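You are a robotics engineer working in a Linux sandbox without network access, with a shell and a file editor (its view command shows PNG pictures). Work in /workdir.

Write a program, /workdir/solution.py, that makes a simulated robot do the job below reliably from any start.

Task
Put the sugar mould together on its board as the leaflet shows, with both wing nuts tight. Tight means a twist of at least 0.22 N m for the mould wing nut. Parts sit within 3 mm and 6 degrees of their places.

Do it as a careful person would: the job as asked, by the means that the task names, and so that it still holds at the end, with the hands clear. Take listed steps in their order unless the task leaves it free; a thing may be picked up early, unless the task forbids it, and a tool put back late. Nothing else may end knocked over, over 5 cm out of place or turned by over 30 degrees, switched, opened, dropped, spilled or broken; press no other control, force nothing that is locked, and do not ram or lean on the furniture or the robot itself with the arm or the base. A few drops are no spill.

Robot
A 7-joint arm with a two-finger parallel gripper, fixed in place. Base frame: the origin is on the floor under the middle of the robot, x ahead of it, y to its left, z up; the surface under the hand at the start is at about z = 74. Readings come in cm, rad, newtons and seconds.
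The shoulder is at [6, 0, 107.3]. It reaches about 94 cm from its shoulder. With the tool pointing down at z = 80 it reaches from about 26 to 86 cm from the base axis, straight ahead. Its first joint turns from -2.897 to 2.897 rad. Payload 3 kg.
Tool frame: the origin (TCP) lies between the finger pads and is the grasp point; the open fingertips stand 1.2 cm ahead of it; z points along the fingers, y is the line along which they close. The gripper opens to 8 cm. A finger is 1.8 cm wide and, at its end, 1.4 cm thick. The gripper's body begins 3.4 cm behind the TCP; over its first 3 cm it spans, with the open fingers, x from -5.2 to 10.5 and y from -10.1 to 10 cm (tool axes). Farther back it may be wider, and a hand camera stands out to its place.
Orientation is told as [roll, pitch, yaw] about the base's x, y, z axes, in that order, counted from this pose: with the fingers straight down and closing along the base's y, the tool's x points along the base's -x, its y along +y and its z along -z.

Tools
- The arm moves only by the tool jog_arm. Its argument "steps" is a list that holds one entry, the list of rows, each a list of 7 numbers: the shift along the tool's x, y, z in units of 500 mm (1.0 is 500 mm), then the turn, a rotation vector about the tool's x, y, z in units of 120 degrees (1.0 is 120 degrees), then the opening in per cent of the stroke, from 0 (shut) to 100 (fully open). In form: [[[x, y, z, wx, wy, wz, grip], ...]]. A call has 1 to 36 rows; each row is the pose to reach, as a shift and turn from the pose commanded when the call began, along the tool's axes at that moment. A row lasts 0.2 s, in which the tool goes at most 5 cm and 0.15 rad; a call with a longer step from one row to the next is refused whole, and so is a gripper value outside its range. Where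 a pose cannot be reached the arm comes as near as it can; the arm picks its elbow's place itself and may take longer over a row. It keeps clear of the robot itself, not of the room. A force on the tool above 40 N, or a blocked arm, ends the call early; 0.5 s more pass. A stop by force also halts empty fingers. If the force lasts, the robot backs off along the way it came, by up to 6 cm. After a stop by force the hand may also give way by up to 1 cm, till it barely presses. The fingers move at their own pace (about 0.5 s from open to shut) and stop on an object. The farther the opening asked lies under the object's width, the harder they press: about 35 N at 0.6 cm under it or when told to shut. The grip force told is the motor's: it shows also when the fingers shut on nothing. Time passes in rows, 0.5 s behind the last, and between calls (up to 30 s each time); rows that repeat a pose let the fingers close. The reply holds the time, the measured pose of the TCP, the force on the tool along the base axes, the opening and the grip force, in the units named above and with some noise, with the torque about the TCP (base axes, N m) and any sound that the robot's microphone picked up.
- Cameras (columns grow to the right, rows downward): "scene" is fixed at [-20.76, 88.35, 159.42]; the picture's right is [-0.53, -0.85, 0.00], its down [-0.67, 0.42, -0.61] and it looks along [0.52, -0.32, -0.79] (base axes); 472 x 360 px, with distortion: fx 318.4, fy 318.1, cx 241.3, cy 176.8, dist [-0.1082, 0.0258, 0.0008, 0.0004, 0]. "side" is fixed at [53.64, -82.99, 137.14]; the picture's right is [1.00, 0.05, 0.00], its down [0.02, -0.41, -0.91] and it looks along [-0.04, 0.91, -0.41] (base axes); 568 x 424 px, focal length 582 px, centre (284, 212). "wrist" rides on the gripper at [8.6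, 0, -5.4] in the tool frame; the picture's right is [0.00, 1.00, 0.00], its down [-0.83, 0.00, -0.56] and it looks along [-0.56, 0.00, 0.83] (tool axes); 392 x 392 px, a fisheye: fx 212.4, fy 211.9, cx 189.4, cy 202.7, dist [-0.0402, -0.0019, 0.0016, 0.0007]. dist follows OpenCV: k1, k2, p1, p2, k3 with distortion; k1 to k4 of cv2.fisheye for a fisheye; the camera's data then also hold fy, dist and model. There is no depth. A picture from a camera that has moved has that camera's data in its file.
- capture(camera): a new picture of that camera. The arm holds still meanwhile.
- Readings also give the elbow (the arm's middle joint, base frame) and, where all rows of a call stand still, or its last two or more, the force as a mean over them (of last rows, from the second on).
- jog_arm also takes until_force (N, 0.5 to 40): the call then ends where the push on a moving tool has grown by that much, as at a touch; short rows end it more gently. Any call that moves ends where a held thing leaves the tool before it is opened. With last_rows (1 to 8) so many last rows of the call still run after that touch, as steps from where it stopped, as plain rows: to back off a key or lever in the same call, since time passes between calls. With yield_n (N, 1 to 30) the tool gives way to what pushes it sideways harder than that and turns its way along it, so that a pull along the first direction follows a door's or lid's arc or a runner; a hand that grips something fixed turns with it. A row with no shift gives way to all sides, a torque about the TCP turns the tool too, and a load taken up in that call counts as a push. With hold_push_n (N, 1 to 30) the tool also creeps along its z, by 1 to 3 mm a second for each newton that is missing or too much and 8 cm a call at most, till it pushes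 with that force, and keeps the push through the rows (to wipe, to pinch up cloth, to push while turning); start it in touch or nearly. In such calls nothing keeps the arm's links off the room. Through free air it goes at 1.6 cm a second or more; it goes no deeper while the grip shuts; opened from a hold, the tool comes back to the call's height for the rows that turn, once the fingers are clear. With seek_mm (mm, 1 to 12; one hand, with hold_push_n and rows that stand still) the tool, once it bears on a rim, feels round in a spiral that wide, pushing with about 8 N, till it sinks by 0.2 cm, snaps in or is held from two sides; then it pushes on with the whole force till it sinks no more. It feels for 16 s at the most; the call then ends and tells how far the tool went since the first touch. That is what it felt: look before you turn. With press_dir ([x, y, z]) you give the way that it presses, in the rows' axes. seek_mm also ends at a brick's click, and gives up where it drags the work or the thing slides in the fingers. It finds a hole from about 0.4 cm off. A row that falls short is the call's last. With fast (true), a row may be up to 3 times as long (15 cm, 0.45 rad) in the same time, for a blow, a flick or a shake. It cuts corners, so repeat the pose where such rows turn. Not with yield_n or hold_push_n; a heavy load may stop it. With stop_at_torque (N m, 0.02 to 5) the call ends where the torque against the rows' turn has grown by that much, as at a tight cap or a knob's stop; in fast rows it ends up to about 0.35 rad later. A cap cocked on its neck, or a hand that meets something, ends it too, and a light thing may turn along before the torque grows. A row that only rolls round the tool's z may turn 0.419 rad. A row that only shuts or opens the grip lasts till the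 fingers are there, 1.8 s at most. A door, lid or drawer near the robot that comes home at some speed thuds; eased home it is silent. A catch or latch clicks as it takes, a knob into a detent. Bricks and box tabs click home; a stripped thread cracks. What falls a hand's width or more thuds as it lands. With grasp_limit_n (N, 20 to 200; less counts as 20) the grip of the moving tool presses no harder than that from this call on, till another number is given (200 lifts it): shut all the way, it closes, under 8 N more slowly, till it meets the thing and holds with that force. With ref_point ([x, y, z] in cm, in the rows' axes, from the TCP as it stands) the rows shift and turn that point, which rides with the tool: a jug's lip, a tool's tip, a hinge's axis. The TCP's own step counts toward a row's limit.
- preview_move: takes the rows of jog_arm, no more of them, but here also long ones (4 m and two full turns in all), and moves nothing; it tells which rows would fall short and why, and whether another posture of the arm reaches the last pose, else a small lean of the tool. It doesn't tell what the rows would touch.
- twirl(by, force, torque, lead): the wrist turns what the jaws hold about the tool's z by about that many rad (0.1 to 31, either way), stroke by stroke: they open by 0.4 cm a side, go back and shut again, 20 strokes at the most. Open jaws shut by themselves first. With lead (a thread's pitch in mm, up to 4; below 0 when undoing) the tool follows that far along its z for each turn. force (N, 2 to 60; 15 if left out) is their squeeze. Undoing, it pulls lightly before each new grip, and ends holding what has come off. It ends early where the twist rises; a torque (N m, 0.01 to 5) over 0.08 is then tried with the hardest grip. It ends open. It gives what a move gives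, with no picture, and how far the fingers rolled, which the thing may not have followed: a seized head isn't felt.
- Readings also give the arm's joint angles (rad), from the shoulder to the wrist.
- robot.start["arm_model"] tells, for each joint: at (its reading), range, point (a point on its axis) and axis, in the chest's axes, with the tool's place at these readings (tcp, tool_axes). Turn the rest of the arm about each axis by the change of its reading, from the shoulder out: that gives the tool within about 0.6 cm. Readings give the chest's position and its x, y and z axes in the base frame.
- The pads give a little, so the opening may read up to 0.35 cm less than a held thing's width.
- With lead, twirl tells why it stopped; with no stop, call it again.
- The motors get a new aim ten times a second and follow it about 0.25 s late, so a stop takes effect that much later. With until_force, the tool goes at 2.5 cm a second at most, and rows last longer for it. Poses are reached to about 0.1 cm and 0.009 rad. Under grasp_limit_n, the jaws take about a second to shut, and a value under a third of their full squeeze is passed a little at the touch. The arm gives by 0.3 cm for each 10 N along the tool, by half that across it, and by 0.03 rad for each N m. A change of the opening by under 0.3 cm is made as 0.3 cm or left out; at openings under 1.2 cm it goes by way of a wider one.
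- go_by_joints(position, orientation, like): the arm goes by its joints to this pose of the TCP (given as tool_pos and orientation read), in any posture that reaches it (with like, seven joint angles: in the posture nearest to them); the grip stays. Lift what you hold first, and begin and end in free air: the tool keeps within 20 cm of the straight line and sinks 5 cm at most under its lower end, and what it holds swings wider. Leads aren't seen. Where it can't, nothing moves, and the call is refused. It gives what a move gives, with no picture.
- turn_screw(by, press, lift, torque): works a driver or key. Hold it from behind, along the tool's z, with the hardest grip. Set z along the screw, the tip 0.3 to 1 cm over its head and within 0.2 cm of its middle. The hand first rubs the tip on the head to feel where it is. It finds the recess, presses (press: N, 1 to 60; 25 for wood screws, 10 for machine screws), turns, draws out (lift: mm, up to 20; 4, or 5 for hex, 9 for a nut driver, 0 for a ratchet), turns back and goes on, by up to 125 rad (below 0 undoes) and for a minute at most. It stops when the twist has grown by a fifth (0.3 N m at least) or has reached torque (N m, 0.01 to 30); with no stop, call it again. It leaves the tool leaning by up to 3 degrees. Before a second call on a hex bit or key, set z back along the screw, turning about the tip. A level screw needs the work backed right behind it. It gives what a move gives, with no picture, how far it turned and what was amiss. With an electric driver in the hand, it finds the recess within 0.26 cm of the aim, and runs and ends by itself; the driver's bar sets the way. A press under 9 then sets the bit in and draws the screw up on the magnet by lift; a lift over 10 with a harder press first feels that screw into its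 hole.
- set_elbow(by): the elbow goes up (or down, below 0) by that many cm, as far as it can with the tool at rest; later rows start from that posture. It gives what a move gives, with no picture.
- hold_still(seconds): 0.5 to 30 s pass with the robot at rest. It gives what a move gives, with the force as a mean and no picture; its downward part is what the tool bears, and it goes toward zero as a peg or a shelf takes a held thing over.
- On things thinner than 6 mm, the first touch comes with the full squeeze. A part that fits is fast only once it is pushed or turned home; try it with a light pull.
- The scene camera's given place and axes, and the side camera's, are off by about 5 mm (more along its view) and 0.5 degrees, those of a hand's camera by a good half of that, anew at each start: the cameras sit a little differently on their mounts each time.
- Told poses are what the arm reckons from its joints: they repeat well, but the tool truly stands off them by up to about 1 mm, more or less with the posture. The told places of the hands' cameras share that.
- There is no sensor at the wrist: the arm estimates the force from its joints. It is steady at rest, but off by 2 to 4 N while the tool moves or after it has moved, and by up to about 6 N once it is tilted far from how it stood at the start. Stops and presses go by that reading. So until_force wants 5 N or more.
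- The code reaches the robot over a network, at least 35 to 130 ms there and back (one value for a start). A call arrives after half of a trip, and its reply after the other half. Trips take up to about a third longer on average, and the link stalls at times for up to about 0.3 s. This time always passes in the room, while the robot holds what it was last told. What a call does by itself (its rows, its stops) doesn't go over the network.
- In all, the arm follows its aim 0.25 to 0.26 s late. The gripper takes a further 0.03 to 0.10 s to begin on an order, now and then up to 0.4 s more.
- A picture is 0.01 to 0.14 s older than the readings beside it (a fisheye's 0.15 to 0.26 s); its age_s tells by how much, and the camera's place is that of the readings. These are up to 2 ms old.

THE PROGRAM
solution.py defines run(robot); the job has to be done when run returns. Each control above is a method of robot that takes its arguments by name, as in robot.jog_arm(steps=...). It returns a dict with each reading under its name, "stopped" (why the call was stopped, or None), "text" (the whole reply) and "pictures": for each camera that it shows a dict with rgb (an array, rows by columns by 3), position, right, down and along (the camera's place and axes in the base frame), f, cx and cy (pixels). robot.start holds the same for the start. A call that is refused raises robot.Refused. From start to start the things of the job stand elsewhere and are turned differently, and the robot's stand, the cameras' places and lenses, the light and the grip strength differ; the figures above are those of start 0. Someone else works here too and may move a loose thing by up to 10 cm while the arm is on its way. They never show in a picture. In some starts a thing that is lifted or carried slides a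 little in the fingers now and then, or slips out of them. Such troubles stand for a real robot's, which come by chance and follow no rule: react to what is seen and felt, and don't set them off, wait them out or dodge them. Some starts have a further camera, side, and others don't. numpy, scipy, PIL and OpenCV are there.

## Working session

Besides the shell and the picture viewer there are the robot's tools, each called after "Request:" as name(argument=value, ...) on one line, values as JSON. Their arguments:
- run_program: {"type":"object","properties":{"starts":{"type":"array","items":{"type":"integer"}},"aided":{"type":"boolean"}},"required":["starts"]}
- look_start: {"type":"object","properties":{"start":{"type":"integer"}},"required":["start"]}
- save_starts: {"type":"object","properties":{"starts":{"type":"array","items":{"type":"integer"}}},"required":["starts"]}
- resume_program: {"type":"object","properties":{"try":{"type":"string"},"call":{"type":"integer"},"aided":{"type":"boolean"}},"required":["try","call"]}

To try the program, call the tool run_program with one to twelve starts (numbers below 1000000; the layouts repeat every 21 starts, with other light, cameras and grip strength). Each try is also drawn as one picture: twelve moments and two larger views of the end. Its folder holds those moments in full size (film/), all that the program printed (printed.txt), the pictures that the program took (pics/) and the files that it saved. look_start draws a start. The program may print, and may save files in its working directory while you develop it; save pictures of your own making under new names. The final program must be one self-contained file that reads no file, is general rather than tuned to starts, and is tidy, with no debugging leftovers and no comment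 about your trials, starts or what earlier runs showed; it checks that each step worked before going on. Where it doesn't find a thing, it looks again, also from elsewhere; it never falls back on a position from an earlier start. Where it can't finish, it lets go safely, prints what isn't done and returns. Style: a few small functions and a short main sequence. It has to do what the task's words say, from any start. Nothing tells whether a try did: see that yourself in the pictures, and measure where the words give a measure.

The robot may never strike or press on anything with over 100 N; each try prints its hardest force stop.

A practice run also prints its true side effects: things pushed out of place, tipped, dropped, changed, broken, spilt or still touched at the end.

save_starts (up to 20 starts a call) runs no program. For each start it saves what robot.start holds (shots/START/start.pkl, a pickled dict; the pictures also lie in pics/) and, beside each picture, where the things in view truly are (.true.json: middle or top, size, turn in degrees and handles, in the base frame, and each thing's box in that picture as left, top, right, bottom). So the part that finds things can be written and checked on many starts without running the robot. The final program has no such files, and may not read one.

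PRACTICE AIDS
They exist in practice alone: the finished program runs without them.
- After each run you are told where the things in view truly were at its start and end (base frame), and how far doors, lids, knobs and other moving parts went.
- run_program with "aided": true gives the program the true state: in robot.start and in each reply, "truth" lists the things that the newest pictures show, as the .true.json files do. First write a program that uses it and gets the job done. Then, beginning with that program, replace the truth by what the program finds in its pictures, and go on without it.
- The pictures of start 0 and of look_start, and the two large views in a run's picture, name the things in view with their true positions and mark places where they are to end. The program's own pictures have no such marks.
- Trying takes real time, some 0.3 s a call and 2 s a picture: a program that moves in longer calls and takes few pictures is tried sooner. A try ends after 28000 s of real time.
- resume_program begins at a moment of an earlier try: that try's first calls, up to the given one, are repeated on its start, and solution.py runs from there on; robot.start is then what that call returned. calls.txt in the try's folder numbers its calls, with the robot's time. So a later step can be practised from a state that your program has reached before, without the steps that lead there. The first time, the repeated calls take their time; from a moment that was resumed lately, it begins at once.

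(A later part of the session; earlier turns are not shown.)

```bash
cd /workdir && ls && wc -l src/*.py && cat mk.sh ed.py sm.py
```

```text
cal.pkl
d2.py
dv.py
ed.py
find_test.py
found.pkl
mk.sh
pics
plan_test.py
runs
shots
show.py
sm.py
solution.py
src
start0
up.py
v
   38 src/arm0.py
   27 src/board0.py
   52 src/dev.py
   53 src/geo.py
   86 src/p0_head.py
  180 src/p1_shapes.py
  154 src/p2_fit.py
   90 src/p3_find.py
  107 src/p4_arm.py
  147 src/p5_plan.py
   53 src/p6_bench.py
   99 src/p7_job.py
  110 src/p8_act.py
   17 src/x1.py
   20 src/x2.py
    8 src/x3.py
   34 src/x4.py
   14 src/x5.py
 1289 total
#!/bin/sh
cat src/p[0-9]*.py "$@" > solution.py
def sub(f,a,b,n=1):
    f='/workdir/src/'+f; s=open(f).read(); assert a in s,(f,a); open(f,'w').write(s.replace(a,b,n))
def between(f,a,b,new):
    f='/workdir/src/'+f; s=open(f).read(); i=s.index(a); j=s.index(b,i) if b else len(s); open(f,'w').write(s[:i]+new+s[j:])
"sm.py RUN: trouble summary of the tries"
import sys,glob,re
for d in sorted(glob.glob('/workdir/runs/%s*'%sys.argv[1])):
    try: L=open(d+'/log.txt').read().split('\n')
    except: continue
    out=[]; cur=''; felt={}; slid=0
    for i,l in enumerate(L):
        l=re.sub(r'\s+',' ',l).replace('[ ','[').replace(' ]',']')
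        if ' cost ' in l:
            cur=l.split(' cost')[0].split()[-1]
            if 'RELAY' in l: felt['relay-'+cur]=felt.get('relay-'+cur,0)+1
        if l.startswith(' felt'): felt[cur]=felt.get(cur,0)+1
        m=re.match(r' seat .* ([\d.]+)$',l)
        if 'MISHAP' in l or 'set False' in l or 'NOTE' in l or (m and float(m[1])<.55) or ('!!' in l and not re.search('changed by as much|it sank and|twist',l)): out.append('   %d %s: %s'%(i+1,cur,l[:170]))
    print(d.split('/')[-1],felt); print(*out,sep='\n') if out else 0
    p=open(d+'/printed.txt').read().strip()
    if p: print('   PRINTED',p[-300:])
```

```bash
cd /workdir && cat src/p0_head.py src/p1_shapes.py
```

```text
"""Assembles the sugar mould: rails, pegs, end blocks, slats, combs, clamp bars, wing nuts.

Lengths are in cm and angles in rad. A pose is a 4 x 4 matrix in the base frame.
"""
import copy
import functools
import itertools
from dataclasses import dataclass, field

import cv2
import numpy as np
from numpy.linalg import inv, norm
from scipy import ndimage
from scipy.spatial import ConvexHull, cKDTree
from scipy.spatial.transform import Rotation

PI = np.pi
TABLE = 74.0
SHOULDER = np.array([6.0, 0.0, 107.3])
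FINGERS_DOWN = np.diag([-1.0, 1.0, -1.0, 1.0])


# ---------------------------------------------------------------- poses

def pose(place=(0, 0, 0), axes=np.eye(3)):
    T = np.eye(4)
    T[:3, :3], T[:3, 3] = axes, place
    return T


def shift(x=0.0, y=0.0, z=0.0):
    return pose((x, y, z))


def turn(axis, angle):
    return pose(axes=Rotation.from_euler(axis, angle).as_matrix())


def nudge(six):
    """The pose given by a shift and a rotation vector."""
    return pose(six[:3], cv2.Rodrigues(np.array(six[3:], float))[0])


def gap(A, B):
    """The shift and rotation vector that lead from pose A to pose B, in A's axes."""
    D = inv(A) @ B
    return np.r_[D[:3, 3], Rotation.from_matrix(D[:3, :3]).as_rotvec()]


def apply(T, points):
    return np.asarray(points) @ T[:3, :3].T + T[:3, 3]


def flat(x, y, yaw=0.0, z=TABLE):
    return shift(x, y, z) @ turn("z", yaw)


def raised(T, by):
    return shift(z=by) @ T


def spun(T, angle, spot=(0, 0, 0)):
    """The pose T, turned about the upright through a spot given in its own frame."""
    return shift(*apply(T, spot)) @ turn("z", angle) @ shift(*-apply(T, spot)) @ T


def wrap(angle):
    return (angle + PI) % (2 * PI) - PI


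def unit(v):
    return v / (norm(v, axis=-1, keepdims=True) + 1e-12)


def bearing(point):
    return np.arctan2(point[..., 1] - SHOULDER[1], point[..., 0] - SHOULDER[0])


def line(poses, step):
    """Poses that lead in even steps from the first pose through the others."""
    path = []
    for A, B in zip(poses, poses[1:]):
        way = gap(A, B)
        n = int(max(norm(way[:3]) / step, norm(way[3:]) / 0.12)) + 1
        path += [A @ nudge(way * (i + 1) / n) for i in range(n)]
    return path


# ---------------------------------------------------------------- shapes

def box(xs, ys, zs):
    return np.array(list(itertools.product(xs, ys, zs)), float)


def lathe(*rings, x=0.0, y=0.0):
    """A round piece about the z axis; each ring is (radius, height)."""
    a = np.arange(24) * PI / 12
    return np.vstack([np.c_[x + r * np.cos(a), y + r * np.sin(a), np.full(24, z)] for r, z in rings])


def lands(half, notches):
    """What is left of the span -half..half between the notches (middle, width)."""
    cuts = sorted([-half, half] + [m + s * w / 2 for m, w in notches for s in (-1, 1)])
    return list(zip(cuts[::2], cuts[1::2]))


def both(half):
    return -half, half


class Shape:
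    """A union of convex pieces, with points sampled along its edges and the rims of its holes."""

    def __init__(self, pieces, holes=(), step=0.25):
        hulls = [ConvexHull(p) for p in pieces]
        self.faces = [np.unique(h.equations.round(6) + 0.0, axis=0) for h in hulls]
        self.corners = np.vstack(pieces)
        self.low, self.high = self.corners.min(0), self.corners.max(0)
        self.middle = (self.low + self.high) / 2
        rows = np.vstack([self.edges(h, step) for h in hulls] + [self.rim(*h) for h in holes])
        p, a, b = rows[:, :3], rows[:, 6:9], rows[:, 9:]
        buried = self.holds(p + 0.02 * a - 0.01 * b) | self.holds(p + 0.02 * b - 0.01 * a) | self.holds(p + 0.02 * (a + b))
        self.points, self.tangents, self.face_a, self.face_b = np.hsplit(rows[~buried], 4)

    def joined(self, other, T):
        """This shape together with another that lies at T."""
        both_, R = copy.copy(self), T[:3, :3].T
        both_.faces = self.faces + [f @ inv(T) for f in other.faces]
        both_.points = np.vstack([self.points, apply(T, other.points)])
        for name in ("tangents", "face_a", "face_b"):
            setattr(both_, name, np.vstack([getattr(self, name), getattr(other, name) @ R]))
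        return both_

    def cloud(self):
        """Points on the edges and faces, for keeping clear of the shape."""
        grid = box(*[np.linspace(a, b, int((b - a) / 1.2) + 2) for a, b in zip(self.low, self.high)])
        return np.vstack([self.points[::2], self.corners, grid[self.distance(grid) < 0.01]])

    @staticmethod
    def edges(hull, step):
        rows = []
        for i, neighbours in enumerate(hull.neighbors):
            for k, j in enumerate(neighbours):
                a, b = hull.equations[i, :3], hull.equations[j, :3]
                if j > i and a @ b < 0.9999:
                    p, q = hull.points[np.delete(hull.simplices[i], k)]
                    n = max(1, round(norm(q - p) / step))
                    rows += [np.r_[p + (q - p) * (m + 0.5) / n, unit(q - p), a, b] for m in range(n)]
        return np.array(rows)

    @staticmethod
    def rim(x, y, z, radius):
        out = np.array([(np.cos(a), np.sin(a), 0) for a in np.arange(16) * PI / 8])
        up = np.tile([0.0, 0.0, 1.0], (16, 1))
        return np.c_[[x, y, z + 0.015] + radius * out, np.cross(up, out), up, -out]

    def holds(self, points):
        return np.any([(points @ f[:, :3].T + f[:, 3]).max(1) < 0 for f in self.faces], axis=0)

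    def hides(self, eye, points):
        """Which of the points lie behind this shape, as seen from the eye."""
        hidden = np.zeros(len(points), bool)
        for f in self.faces:
            start, slope = f[:, :3] @ eye + f[:, 3], (points - eye) @ f[:, :3].T + 1e-12
            cross = -start / slope
            hidden |= np.where(slope < 0, cross, 0).max(1, initial=0) < np.where(slope > 0, cross, 1).min(1, initial=1)
        return hidden

    def distance(self, points):
        """The distance of each point from the shape (about; below zero inside)."""
        return np.min([(points @ f[:, :3].T + f[:, 3]).max(1) for f in self.faces], axis=0)


def hand_pieces(opening):
    """The gripper's convex pieces in the tool frame: two fingers, body, boxes, flange."""
    pieces = []
    for s in (-1, 1):
        def slab(y0, y1, z):
            return box(both(1.0), (s * (opening / 2 + y0), s * (opening / 2 + y1)), [z])
        pieces += [np.vstack([slab(0, 1.45, 1.15), slab(0, 1.45, -0.85)]),
                   np.vstack([slab(0.8, 1.5, -0.85), slab(1.7, 2.6, -2.5)]),
                   np.vstack([slab(0.9, 2.6, -2.5), slab(0.9, 2.6, -3.6)])]
    body = np.vstack([box(both(x), both(10.3), [z]) for x, z in ((1.9, -3.4), (2.6, -5.5), (3.2, -11.5))])
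    return pieces + [body, box((-5.3, -2.6), both(2.5), (-8.6, -4.6)), box((7.9, 11.1), both(1.5), (-8.6, -5.1)),
                     lathe((4.6, -11.0), (4.6, -24.0))]


@functools.lru_cache(None)
def hand(opening):
    """The fingers and the rest of the gripper, as two shapes."""
    pieces = hand_pieces(opening)
    return Shape(pieces[:6], step=50), Shape(pieces[6:], step=50)


# Each part has its origin under its middle, with x along its length. A peg's origin is under its head.
DECK, GROOVE, STUD_TOP = 2.4, 2.0, 7.6        # heights over the table: board's top, grooves' floor, studs' tips
RAIL_Y, STUD_X, PEG_X, COMB_Y = 7.9, 13.4, 6.3, 2.4
SLAT_XS = (-8.4, -4.2, 0.0, 4.2, 8.4)

BOARD = Shape([box(both(17.0), both(10.5), (0, GROOVE))]
              + [box(both(17.0), ys, (GROOVE, DECK)) for ys in lands(10.5, [(y, 2.38) for y in both(RAIL_Y)])]
              + [box((s * 15.7, s * 17.0), (y - 1.19, y + 1.19), (GROOVE, DECK)) for s in (-1, 1) for y in both(RAIL_Y)],
              [(x, y, GROOVE, 0.47) for x in both(PEG_X) for y in both(RAIL_Y)], step=0.4)
STUDS = Shape([lathe((0.4, DECK), (0.4, STUD_TOP), x=x) for x in both(STUD_X)])
RAIL = Shape([box(both(15.6), (-1.1, 0.5), (0, 3.2))]
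             + [box(xs, (0.5, 1.1), (0, 3.2))
                for xs in lands(15.6, [(x, 0.95) for x in SLAT_XS] + [(x, 2.55) for x in both(STUD_X)])],
             [(x, 0, 3.2, 0.5) for x in both(PEG_X)])
BLOCK = Shape([box(both(7.325), (-1.2, 0.52), (0, 2.8))]
              + [box(xs, (0.52, 1.2), (0, 2.8)) for xs in lands(7.325, [(x, 1.0) for x in both(COMB_Y)])],
              [(0, 0, 2.8, 0.53)])
SLAT = Shape([box(both(7.325), both(0.395), (0, 1.35))]
             + [box(xs, both(0.395), (1.35, 2.8)) for xs in lands(7.325, [(x, 1.0) for x in both(COMB_Y)])])
COMB = Shape([box(both(12.8), both(0.395), (1.45, 2.8))]
             + [box(xs, both(0.395), (0, 1.45)) for xs in lands(12.8, [(x, 1.0) for x in SLAT_XS])])
BAR = Shape([box(both(9.9), both(1.3), (0.8, 2.0))] + [box((s * 9.15, s * 9.9), both(1.3), (0, 0.8)) for s in (-1, 1)],
            [(0, 0, 2.0, 0.54)])
PEG = Shape([lathe((0.9, 0), (0.9, 1.6)), lathe((0.46, 0), (0.46, -4.05), (0.26, -4.4))], step=0.15)
WING = ((0.75, 0.3), (1.93, 0.95), (2.1, 1.65), (1.93, 2.22), (1.3, 2.22), (0.75, 1.15))
NUT = Shape([lathe((0.8, 0), (0.8, 1.2))]
            + [np.array([(s * x, y, z) for x, z in WING for y in both(0.15)]) for s in (-1, 1)], step=0.15)
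LEAFLET = Shape([box(both(21.0), (0, 29.7), (-0.3, 0))], step=0.5)       # leans back; origin at its lower edge
LEAFLET_FOOT = Shape([box(both(21.0), both(1.0), (0, 0.5))])
PEG_STAND = Shape([box(both(4.0), both(4.0), (0, 2.4))])
ROBOT_FOOT = lathe(*[(11.0, z) for z in np.arange(TABLE, 120, 3.0)], x=SHOULDER[0])


@dataclass(eq=False)
class Kind:
    """A kind of part. slack holds six freedoms in the base's axes, slide in the part's own."""
    name: str
    shape: Shape
    colour: str
    seats: list                 # its places in the board's frame
    turns: int                  # in how many ways, turned about the upright, it fits a place
    stops: tuple                # heights over its seat where it is lined up, and the last one, where it is let go
    rest: np.ndarray = field(default_factory=shift)         # how it rests on the table
    slack: tuple = (0.5, 0.5, 0.1, 0.005, 0.005, 0.05)      # how far a coarse sighting may be off
    slide: tuple = (0.5, 0.1, 0.2, 0.02, 0.08, 0.015)       # how far it may be off in the fingers

    @property
    def round(self):
        return self.turns > 2


RAILS = Kind("side rail", RAIL, "brown", [flat(0, RAIL_Y, PI, GROOVE), flat(0, -RAIL_Y, 0, GROOVE)], 1, (1.4, 0))
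PEGS = Kind("locking peg", PEG, "yellow", [shift(x, y, 5.2) for y in (RAIL_Y, -RAIL_Y) for x in both(PEG_X)], 24, (5.2, 3.0),
            shift(z=0.9) @ turn("x", 1.462), (0.5, 0.5, 0.04, 0.01, 0.01, 0.2), (0.1, 0.15, 0.15, 0.05, 0.02, 0))
BLOCKS = Kind("end block", BLOCK, "rust", [flat(s * STUD_X, 0, s * PI / 2, DECK) for s in (-1, 1)], 1, (6.0, 3.5, 0))
SLATS = Kind("cross slat", SLAT, "beech", [flat(x, 0, PI / 2, DECK) for x in SLAT_XS], 2, (3.6, 0), shift(z=0.2))
COMBS = Kind("long comb", COMB, "rust", [shift(0, y, DECK) for y in both(COMB_Y)], 2, (3.6, 0), shift(z=0.2))
BARS = Kind("clamp bar", BAR, "red", [flat(x, 0, PI / 2, 4.4) for x in both(STUD_X)], 2, (3.3, 0))
NUTS = Kind("wing nut", NUT, "yellow", [shift(x, 0, 6.4) for x in both(STUD_X)], 24, (2.0, 1.0),
            shift(z=0.8) @ turn("x", PI / 2), (0.5, 0.5, 0.04, 0.07, 0.07, 0.2), (0.1, 0.15, 0.15, 0.08, 0.05, 0.05))
KINDS = (RAILS, PEGS, BLOCKS, SLATS, COMBS, BARS, NUTS)


@dataclass(eq=False)
class Part:
    kind: Kind
    pose: np.ndarray

    @property
    def cloud(self):
        return apply(self.pose, self.kind.shape.cloud)
```

```bash
cd /workdir && cat src/p2_fit.py src/p3_find.py src/p4_arm.py
```

```text
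# ---------------------------------------------------------------- pictures and fitting

# log(red / green), log(green / blue) and log(brightness), each counted from the table's
TINTS = {"table": (0, 0, 0), "brown": (0.41, -0.04, -0.15), "rust": (0.72, 0.09, 0.15), "red": (1.03, -0.11, 0.35),
         "beech": (0.44, 0.2, 0.65), "yellow": (0.42, 0.56, 0.5), "pale": (0.28, -0.03, 0.65)}
WRIST_CAMERA = shift(8.62, 0, -5.41) @ turn("xz", (-0.597, PI / 2))       # as it is told, in the tool frame


class View:
    """One picture with its camera. The wrist camera's needs the jaws' opening; mount corrects its told pose."""

    def __init__(self, picture, opening=None, mount=np.eye(4)):
        self.rgb = picture["rgb"].astype(np.float32)
        self.told = pose(picture["position"], np.c_[picture["right"], picture["down"], picture["along"]])
        self.focal = np.array([picture["f"], picture.get("fy", picture["f"])])
        self.centre = np.array([picture["cx"], picture["cy"]])
        self.dist = np.r_[picture.get("dist", []), np.zeros(5)]
        self.fisheye = picture.get("model") == "fisheye"
        self.tool, self.mount = self.told @ inv(WRIST_CAMERA), mount
        self.hand = None if opening is None else Shape(hand_pieces(opening)[:7], step=50)

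    @property
    def camera(self):
        return self.told @ self.mount

    def pixels(self, seen):
        """Pixel positions of points given in the camera's axes."""
        k, r = self.dist, np.hypot(seen[..., 0], seen[..., 1]) + 1e-9
        if self.fisheye:
            a = np.arctan2(r, seen[..., 2])
            bent = a * (1 + np.polyval([k[3], k[2], k[1], k[0], 0], a * a))
        else:
            a = np.minimum(r / np.maximum(seen[..., 2], 1e-3), 1.5)
            bent = a * (1 + np.polyval([k[4], k[1], k[0], 0], a * a))
        return self.centre + self.focal * seen[..., :2] * (bent / r)[..., None]

    def project(self, points):
        return self.pixels(apply(inv(self.camera), points))

    @staticmethod
    def sample(px, image, how=cv2.INTER_LINEAR):
        return cv2.remap(image, px.astype(np.float32), None, how)

    def colours(self):
        """For each of the known colours, a picture of how likely each pixel is to have it."""
        red, green, blue = np.log(cv2.GaussianBlur(self.rgb, (0, 0), 0.7) + 6).transpose(2, 0, 1)
        tint = np.dstack([red - green, green - blue, (red + green + blue) / 3])
        lit = tint[(tint[..., 2] > 3) & (tint[..., 1] > 0)]
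        tint -= np.median(lit[lit[:, 0] < np.percentile(lit[:, 0], 5) + 0.08], axis=0)
        odds = {name: 1 / (1 + (((tint - t) / (0.07, 0.06, 0.5)) ** 2).sum(2)) ** 4 for name, t in TINTS.items()}
        total = sum(odds.values())
        return {name: (o / total).astype(np.float32) for name, o in odds.items()}

    def shows(self, points):
        """Which points (base frame) lie inside the picture and not behind the gripper."""
        px = self.project(points)
        inside = ((px > 4) & (px < np.array(self.rgb.shape[1::-1]) - 5)).all(1)
        if self.fisheye:
            inside &= norm(px - self.centre, axis=1) < 0.93 * self.focal[0]
        if self.hand:
            to_tool = inv(self.tool)
            inside &= ~self.hand.hides(apply(to_tool, self.camera[:3, 3]), apply(to_tool, points))
        return inside


def outline(view, shape, T, others=(), outer=False):
    """Indices of the shape's edge points that the view shows, if the shape lies at T. outer: its silhouette only."""
    eye = apply(inv(T), view.camera[:3, 3])
    sight = unit(eye - shape.points)
    a, b = (sight * shape.face_a).sum(1), (sight * shape.face_b).sum(1)
    crease = ((shape.face_a * shape.face_b).sum(1) < 0.6) & (a > 0)
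    index = np.flatnonzero((a * b < 0) | (crease & (not outer)))
    lifted = shape.points[index] + 0.02 * (shape.face_a[index] + shape.face_b[index])
    index, lifted = (x[view.shows(apply(T, lifted))] for x in (index, lifted))
    clear = ~shape.hides(eye, lifted - 50 * outer * sight[index])
    for other, U in others:
        clear &= ~other.hides(apply(inv(U), view.camera[:3, 3]), apply(inv(U) @ T, lifted))
    return index[clear]


def find_edges(view, shape, T, index, reach, ground=()):
    """Looks across each edge, within reach (cm), for the sharpest change of colour or for where the ground begins.

    Gives the edge points, the picture's normals there, the pixels found and the contrast.
    """
    points = shape.points[index]
    px = view.project(apply(T, points))
    along = unit(view.project(apply(T, points + 0.02 * shape.tangents[index])) - px)
    across = along[:, ::-1] * [1, -1]
    outward = view.project(apply(T, points + 0.02 * (shape.face_a + shape.face_b)[index])) - px
    across[(across * outward).sum(1) < 0] *= -1
    span = np.clip(reach * view.focal[0] / norm(apply(T, points) - view.camera[:3, 3], axis=1), 1.6, 20)
    steps = np.arange(-np.ceil(span.max()) - 2, np.ceil(span.max()) + 2.1, 0.5)
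    ray = px[:, None] + steps[:, None] * across[:, None]
    image = sum(view.colours[colour] for colour in ground) if ground else view.rgb
    profile = sum(view.sample(ray + s * along[:, None], image, cv2.INTER_CUBIC) for s in (-0.8, 0, 0.8)) / 3
    slope = ndimage.gaussian_filter1d(profile, 1.2, axis=1, order=1) * 2
    if ground:
        slope = slope * (slope > 0.1)
    else:
        slope = np.sqrt((slope ** 2).sum(2) + 3 * ((slope - slope.mean(2, keepdims=True)) ** 2).sum(2))
        slope /= profile.mean((1, 2))[:, None] + 15
    peak = (slope >= np.roll(slope, 1, 1)) & (slope > np.roll(slope, -1, 1)) & (abs(steps) <= span[:, None])
    merit = np.sqrt(slope) * peak * np.exp(-0.7 * (steps / span[:, None]) ** 2)
    best, rows = merit.argmax(1).clip(1, len(steps) - 2), np.arange(len(px))
    left, top, right = (slope[rows, best + d] for d in (-1, 0, 1))
    offset = steps[best] + 0.25 * ((left - right) / (left - 2 * top + right - 1e-9)).clip(-1, 1)
    contrast = top * (merit.max(1) > 0)
    pairs = cKDTree(px).query_pairs(6, output_type="ndarray")
    i, j = np.r_[pairs, pairs[:, ::-1]].T
    apart = abs(((px[j] - px[i]) * across[i]).sum(1))
    contrast[i[(apart > 0.5) & (apart < 2.2) & (abs((along[i] * along[j]).sum(1)) > 0.97)]] *= 0.2
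    return points, across, px + offset[:, None] * across, contrast


def fit(shape, T, views, spread, reaches=(0.3, 0.15, 0.06), others=(), ground=(), level=False, mount_spread=(0,) * 6):
    """Moves the shape from pose T till its edges lie on those in the views. Gives the pose and the share that do.

    spread is how far each of the six freedoms may be off, in the shape's axes or, with level, in the base's. With
    ground, the longer reaches look for the silhouette against these colours. With mount_spread the views' camera
    mount is fitted too.
    """
    spread, state, mounts = np.r_[spread, mount_spread], np.zeros(12), [view.mount for view in views]
    free, pivot = np.flatnonzero(spread), shift(*apply(T, shape.middle)) if level else T
    rest = inv(pivot) @ T

    def misses(state):
        placed, moved = pivot @ nudge(state[:6]) @ rest, nudge(state[6:])
        return np.concatenate([((view.pixels(apply(inv(view.told @ mount @ moved) @ placed, p)) - px) * n).sum(1)
                               for view, mount, (p, n, px, _) in found])

    for reach in reaches:
        placed, found, against = pivot @ nudge(state[:6]) @ rest, [], ground if reach > 0.35 else ()
        for view, mount in zip(views, mounts):
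            index = outline(view, shape, placed, others, bool(against))
            if len(index) > 5:
                found.append((view, mount, find_edges(view, shape, placed, index, reach, against)))
        if not found:
            return T, 0.0
        contrast = np.concatenate([edges[3] for _, _, edges in found])
        trust = np.clip(contrast / 0.25, 0, 1) ** 2
        for _ in range(4):
            miss = misses(state)
            J = np.array([misses(state + 1e-4 * np.eye(12)[k]) - miss for k in free]).T / 1e-4
            scale = max(0.3, 4 * reach, 1.2 * np.median(abs(miss[trust >= min(0.1, trust.max())])))
            weight = trust / (1 + (miss / (1.5 * scale)) ** 2) ** 2 / (3 * scale) ** 2
            H = J.T @ (J * weight[:, None]) + np.diag(spread[free] ** -2.0)
            state[free] -= np.linalg.solve(H, J.T @ (weight * miss) + state[free] / spread[free] ** 2)
        for view, mount in zip(views, mounts):
            view.mount = mount @ nudge(state[6:])
    return pivot @ nudge(state[:6]) @ rest, np.mean((abs(misses(state)) < 0.7) & (contrast > 0.05))


# ---------------------------------------------------------------- finding things

class Chart:
    """A map of a patch of the table, seen from above; xs and ys are its limits in the given frame."""

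    def __init__(self, views, frame, xs, ys, cell=0.2):
        self.views, self.frame, self.cell = views, frame, cell
        self.x, self.y = np.meshgrid(np.arange(*xs, cell), np.arange(*ys, cell))
        self.layers = {}

    def cells(self, height):
        return apply(self.frame, np.dstack([self.x, self.y, np.full_like(self.x, height)]))

    def layer(self, height):
        """For each view: where the cells lie in its picture, and how well it sees them."""
        if height not in self.layers:
            cells, self.layers[height] = self.cells(height), []
            coarse = cells[::5, ::5]
            for view in self.views:
                seen = view.shows(coarse.reshape(-1, 3)).reshape(coarse.shape[:2])
                steep = unit(view.camera[:3, 3] - coarse)[..., 2].clip(0)
                weight = cv2.resize(ndimage.minimum_filter(seen, 3) * steep ** 6, cells.shape[1::-1])
                self.layers[height].append((view, view.project(cells), weight))
        return self.layers[height]

    def paint(self, colours, height):
        """How well the views agree that each cell has one of these colours at this height."""
        agree, weights = 0, 1e-4
        for view, px, weight in self.layer(height):
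            agree = agree + weight * np.log1p(6 * view.sample(px, sum(view.colours[c] for c in colours)))
            weights = weights + weight
        return (np.expm1(agree / weights) / 6).astype(np.float32)

    def match(self, painted, shape, rest, count, rim=1.3):
        """The places where the resting shape's outline best fits the paint, as (score, pose)."""
        reach = int((norm(shape.corners, axis=1).max() + rim) / self.cell) + 1
        spots = np.dstack(np.meshgrid(*[np.arange(-reach, reach + 1) * self.cell] * 2, 0.0))
        inside = shape.hides(apply(inv(rest), (0, 0, 1e4)), apply(inv(rest), spots.reshape(-1, 3)))
        inside = inside.reshape(spots.shape[:2])
        away = ndimage.distance_transform_edt(~inside) * self.cell
        around = (away > 0.25) & (away < rim)
        stencil = (inside / inside.sum() - around / around.sum()).astype(np.float32)
        best, yaws = np.full_like(painted, -1), np.zeros_like(painted)
        for yaw in np.arange(0, 2 * PI, 2.5 / reach):
            turning = cv2.getRotationMatrix2D((reach, reach), -np.degrees(yaw), 1)
            score = cv2.filter2D(painted, -1, cv2.warpAffine(stencil, turning, stencil.shape))
            yaws[score > best], best = yaw, np.maximum(best, score)
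        peaks = np.argwhere(best == ndimage.maximum_filter(best, int(3 / self.cell)))
        peaks = sorted(map(tuple, peaks), key=lambda p: -best[p])[:count]
        return [(best[p], self.frame @ flat(self.x[p], self.y[p], yaws[p], 0) @ rest) for p in peaks]


def near(views, T, radius=30):
    return [v for v in views if norm(v.camera[:2, 3] - T[:2, 3]) < radius] or views


def pin_down(kind, T, views):
    """Fits a part that was coarsely sighted at T, also turned end for end. Gives (pose, share)."""
    turned = spun(T, PI, kind.shape.middle)
    fits = [fit(kind.shape, U, near(views, T), kind.slack, (1.0, 0.5, 0.2, 0.08), ground=("table", "pale"), level=True)
            for U in ([T] if kind.turns == 2 else [T, turned])]
    return max(fits, key=lambda f: f[1])


def find_leaflet(chart):
    """The leaflet, by its lower edge behind the board."""
    paper = chart.paint(["pale"], 0.2) * (chart.y > 12) * (abs(chart.x) < 45)
    T = chart.match(paper, LEAFLET_FOOT, shift(), 1, rim=2.5)[0][1]
    if T[:3, 1] @ chart.frame[:3, 1] < 0:
        T = T @ turn("z", PI)
    T = T @ shift(0, -1.0, 0.2) @ turn("x", PI / 3)
    return fit(LEAFLET, T, chart.views, (1, 0.5, 0.5, 0.05, 0.03, 0.03), (1.5, 0.8, 0.4, 0.15), ground=["table"])[0]


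def find_parts(chart, free, wanted):
    """The loose parts on the free cells of the chart; wanted tells how many of each kind there are."""
    sightings, parts = [], []
    for kind in KINDS:
        height = 0.9 if kind.colour == "yellow" else kind.shape.high[2]
        painted = chart.paint([kind.colour], round(height, 1)) * free
        sightings += [(score, kind, T) for score, T in chart.match(painted, kind.shape, kind.rest, wanted[kind] + 4)]
    for score, kind, T in sorted(sightings, key=lambda s: -s[0]):
        taken = any(norm(p.cloud - apply(T, kind.shape.middle), axis=1).min() < 1.5 for p in parts)
        if score > 0.3 and not taken and sum(p.kind is kind for p in parts) < wanted[kind]:
            T, share = pin_down(kind, T, chart.views)
            if share > 0.3:
                parts.append(Part(kind, T))
    return parts


# ---------------------------------------------------------------- the arm

class Joints:
    """The arm's kinematics, for many postures at once."""

    def __init__(self, start, tool):
        model, chest = start["arm_model"], pose(start["chest position"], np.transpose(start["chest axes"]))
        self.at, self.tool = np.array(model["at"]), tool
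        self.low, self.high = np.transpose(model["range"])
        self.points, self.axes = apply(chest, model["point"]), unit(np.array(model["axis"]) @ chest[:3, :3].T)

    def forward(self, q):
        """The tool's pose, a point on each joint's axis, and the axes."""
        T, points, axes = np.tile(np.eye(4), (len(q), 1, 1)), [], []
        for angle, point, axis in zip((q - self.at).T, self.points, self.axes):
            points.append(T[:, :3, :3] @ point + T[:, :3, 3])
            axes.append(T[:, :3, :3] @ axis)
            step = np.tile(np.eye(4), (len(q), 1, 1))
            step[:, :3, :3] = Rotation.from_rotvec(np.outer(angle, axis)).as_matrix()
            step[:, :3, 3] = point - step[:, :3, :3] @ point
            T = T @ step
        return T @ self.tool, np.stack(points, 1), np.stack(axes, 1)

    def inverse(self, tools, seeds=None):
        """Elbow-up postures for these tool poses, and how far each keeps from the arm's limits (below 0: none)."""
        tools = np.array(tools)
        if seeds is None:
            azimuth = bearing(tools[:, :3, 3])
            heading = np.arctan2(tools[:, 1, 1] - tools[:, 1, 0], tools[:, 0, 1] - tools[:, 0, 0]) - PI / 4
            middle = (self.low[6] + self.high[6]) / 2
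            seeds = np.tile([0, 0.3, 0, 1.8, 0, 1.1, 0], (len(tools), 1))
            seeds[:, 0], seeds[:, 6] = azimuth, middle + wrap(azimuth - heading - middle)
        q, ease = np.array(seeds), np.array([1, 1, 0.1, 1, 1, 1, 1])
        for _ in range(30):
            T, points, axes = self.forward(q)
            twist = Rotation.from_matrix(tools[:, :3, :3] @ T[:, :3, :3].transpose(0, 2, 1)).as_rotvec()
            miss = np.c_[tools[:, :3, 3] - T[:, :3, 3], 20 * twist]
            J = np.dstack([np.cross(axes, T[:, None, :3, 3] - points), 20 * axes]) * ease[:, None]
            step = (J @ np.linalg.solve(J.transpose(0, 2, 1) @ J + np.eye(6), miss[..., None]))[..., 0] * ease
            q = np.clip(q + step / np.maximum(1, abs(step).max(1, keepdims=True) / 0.4), self.low, self.high)
        margin = np.minimum(q - self.low, self.high - q)
        margin[:, 3] = np.minimum(margin[:, 3], q[:, 3] - 0.47)
        return q, np.where(norm(miss, axis=1) < 0.1, margin.min(1), -1.0)


class Arm:
    """Moves the robot and keeps what it last told."""

    def __init__(self, robot):
        self.robot, self.mount, self.bias, self.grip = robot, np.eye(4), np.zeros(3), 8.0
        self.note(robot.start)
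        self.joints = Joints(robot.start, self.tool)

    def note(self, reply):
        self.reply, self.opening, self.q = reply, reply["gripper_width"], np.array(reply["joint angles"])
        self.tool = shift(*reply["tool_pos"] + self.bias) @ turn("xyz", reply["orientation"]) @ FINGERS_DOWN
        return not reply["stopped"] and "out of reach" not in reply["text"]

    def follow(self, path, **options):
        """Goes through the poses, one to a row. False if the arm was stopped or fell short."""
        for first in range(0, len(path), 36):
            steps = [gap(self.tool, T) for T in path[first:first + 36]]
            rows = [[*s[:3] / 50, *s[3:] / np.radians(120), self.grip / 0.08] for s in steps]
            if not self.note(self.robot.jog_arm(steps=[np.array(rows).tolist()], **options)):
                return False
        return True

    def move(self, *poses, step=2.5, **options):
        """Goes in straight lines through the poses and comes to rest."""
        return self.follow(line([self.tool, *poses], step) + [poses[-1]], **options)

    def swing(self, postures, end):
        """Goes by the joints through the postures, in a few stages, to the end pose."""
        tools = np.array([*self.joints.forward(postures[:-1])[0], end])
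        for stage in np.array_split(np.arange(1, len(tools)), int(abs(postures[-1] - postures[0]).max() / 1.8) + 1):
            T = tools[stage[-1]] @ FINGERS_DOWN
            try:
                went = self.note(self.robot.go_by_joints(
                    position=(T[:3, 3] - self.bias).tolist(), like=postures[stage[-1]].tolist(),
                    orientation=Rotation.from_matrix(T[:3, :3]).as_euler("xyz").tolist()))
            except self.robot.Refused:
                went = self.move(*tools[stage], step=4.5)
            if not went:
                return False
        return True

        self.grip = opening
        return self.follow([self.tool] * 4)

    def settle(self, goal, spot):
        """Brings a spot (tool frame) close to where the goal has it: the motors take their aim in coarse steps."""
        self.move(goal, step=1.0)
        for slack in np.linspace(0.02, 0.06, 9):
            miss = apply(goal, spot) - apply(self.tool, spot)
            yaw = Rotation.from_matrix(goal[:3, :3] @ self.tool[:3, :3].T).as_rotvec()[2]
            if norm(miss[:2]) < slack and abs(yaw) < 0.005:
                break
            self.follow([shift(*miss) @ spun(self.tool, yaw * (abs(yaw) >= 0.005), spot)] * 2)

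    def look(self):
        """Takes a picture. Its camera's pose also tells the tool's more exactly than the readings do."""
        view = View(self.robot.capture(camera="wrist")["pictures"]["wrist"], self.opening, self.mount)
        self.tool, self.bias = view.tool, self.bias + (view.tool - self.tool)[:3, 3]
        return view
```

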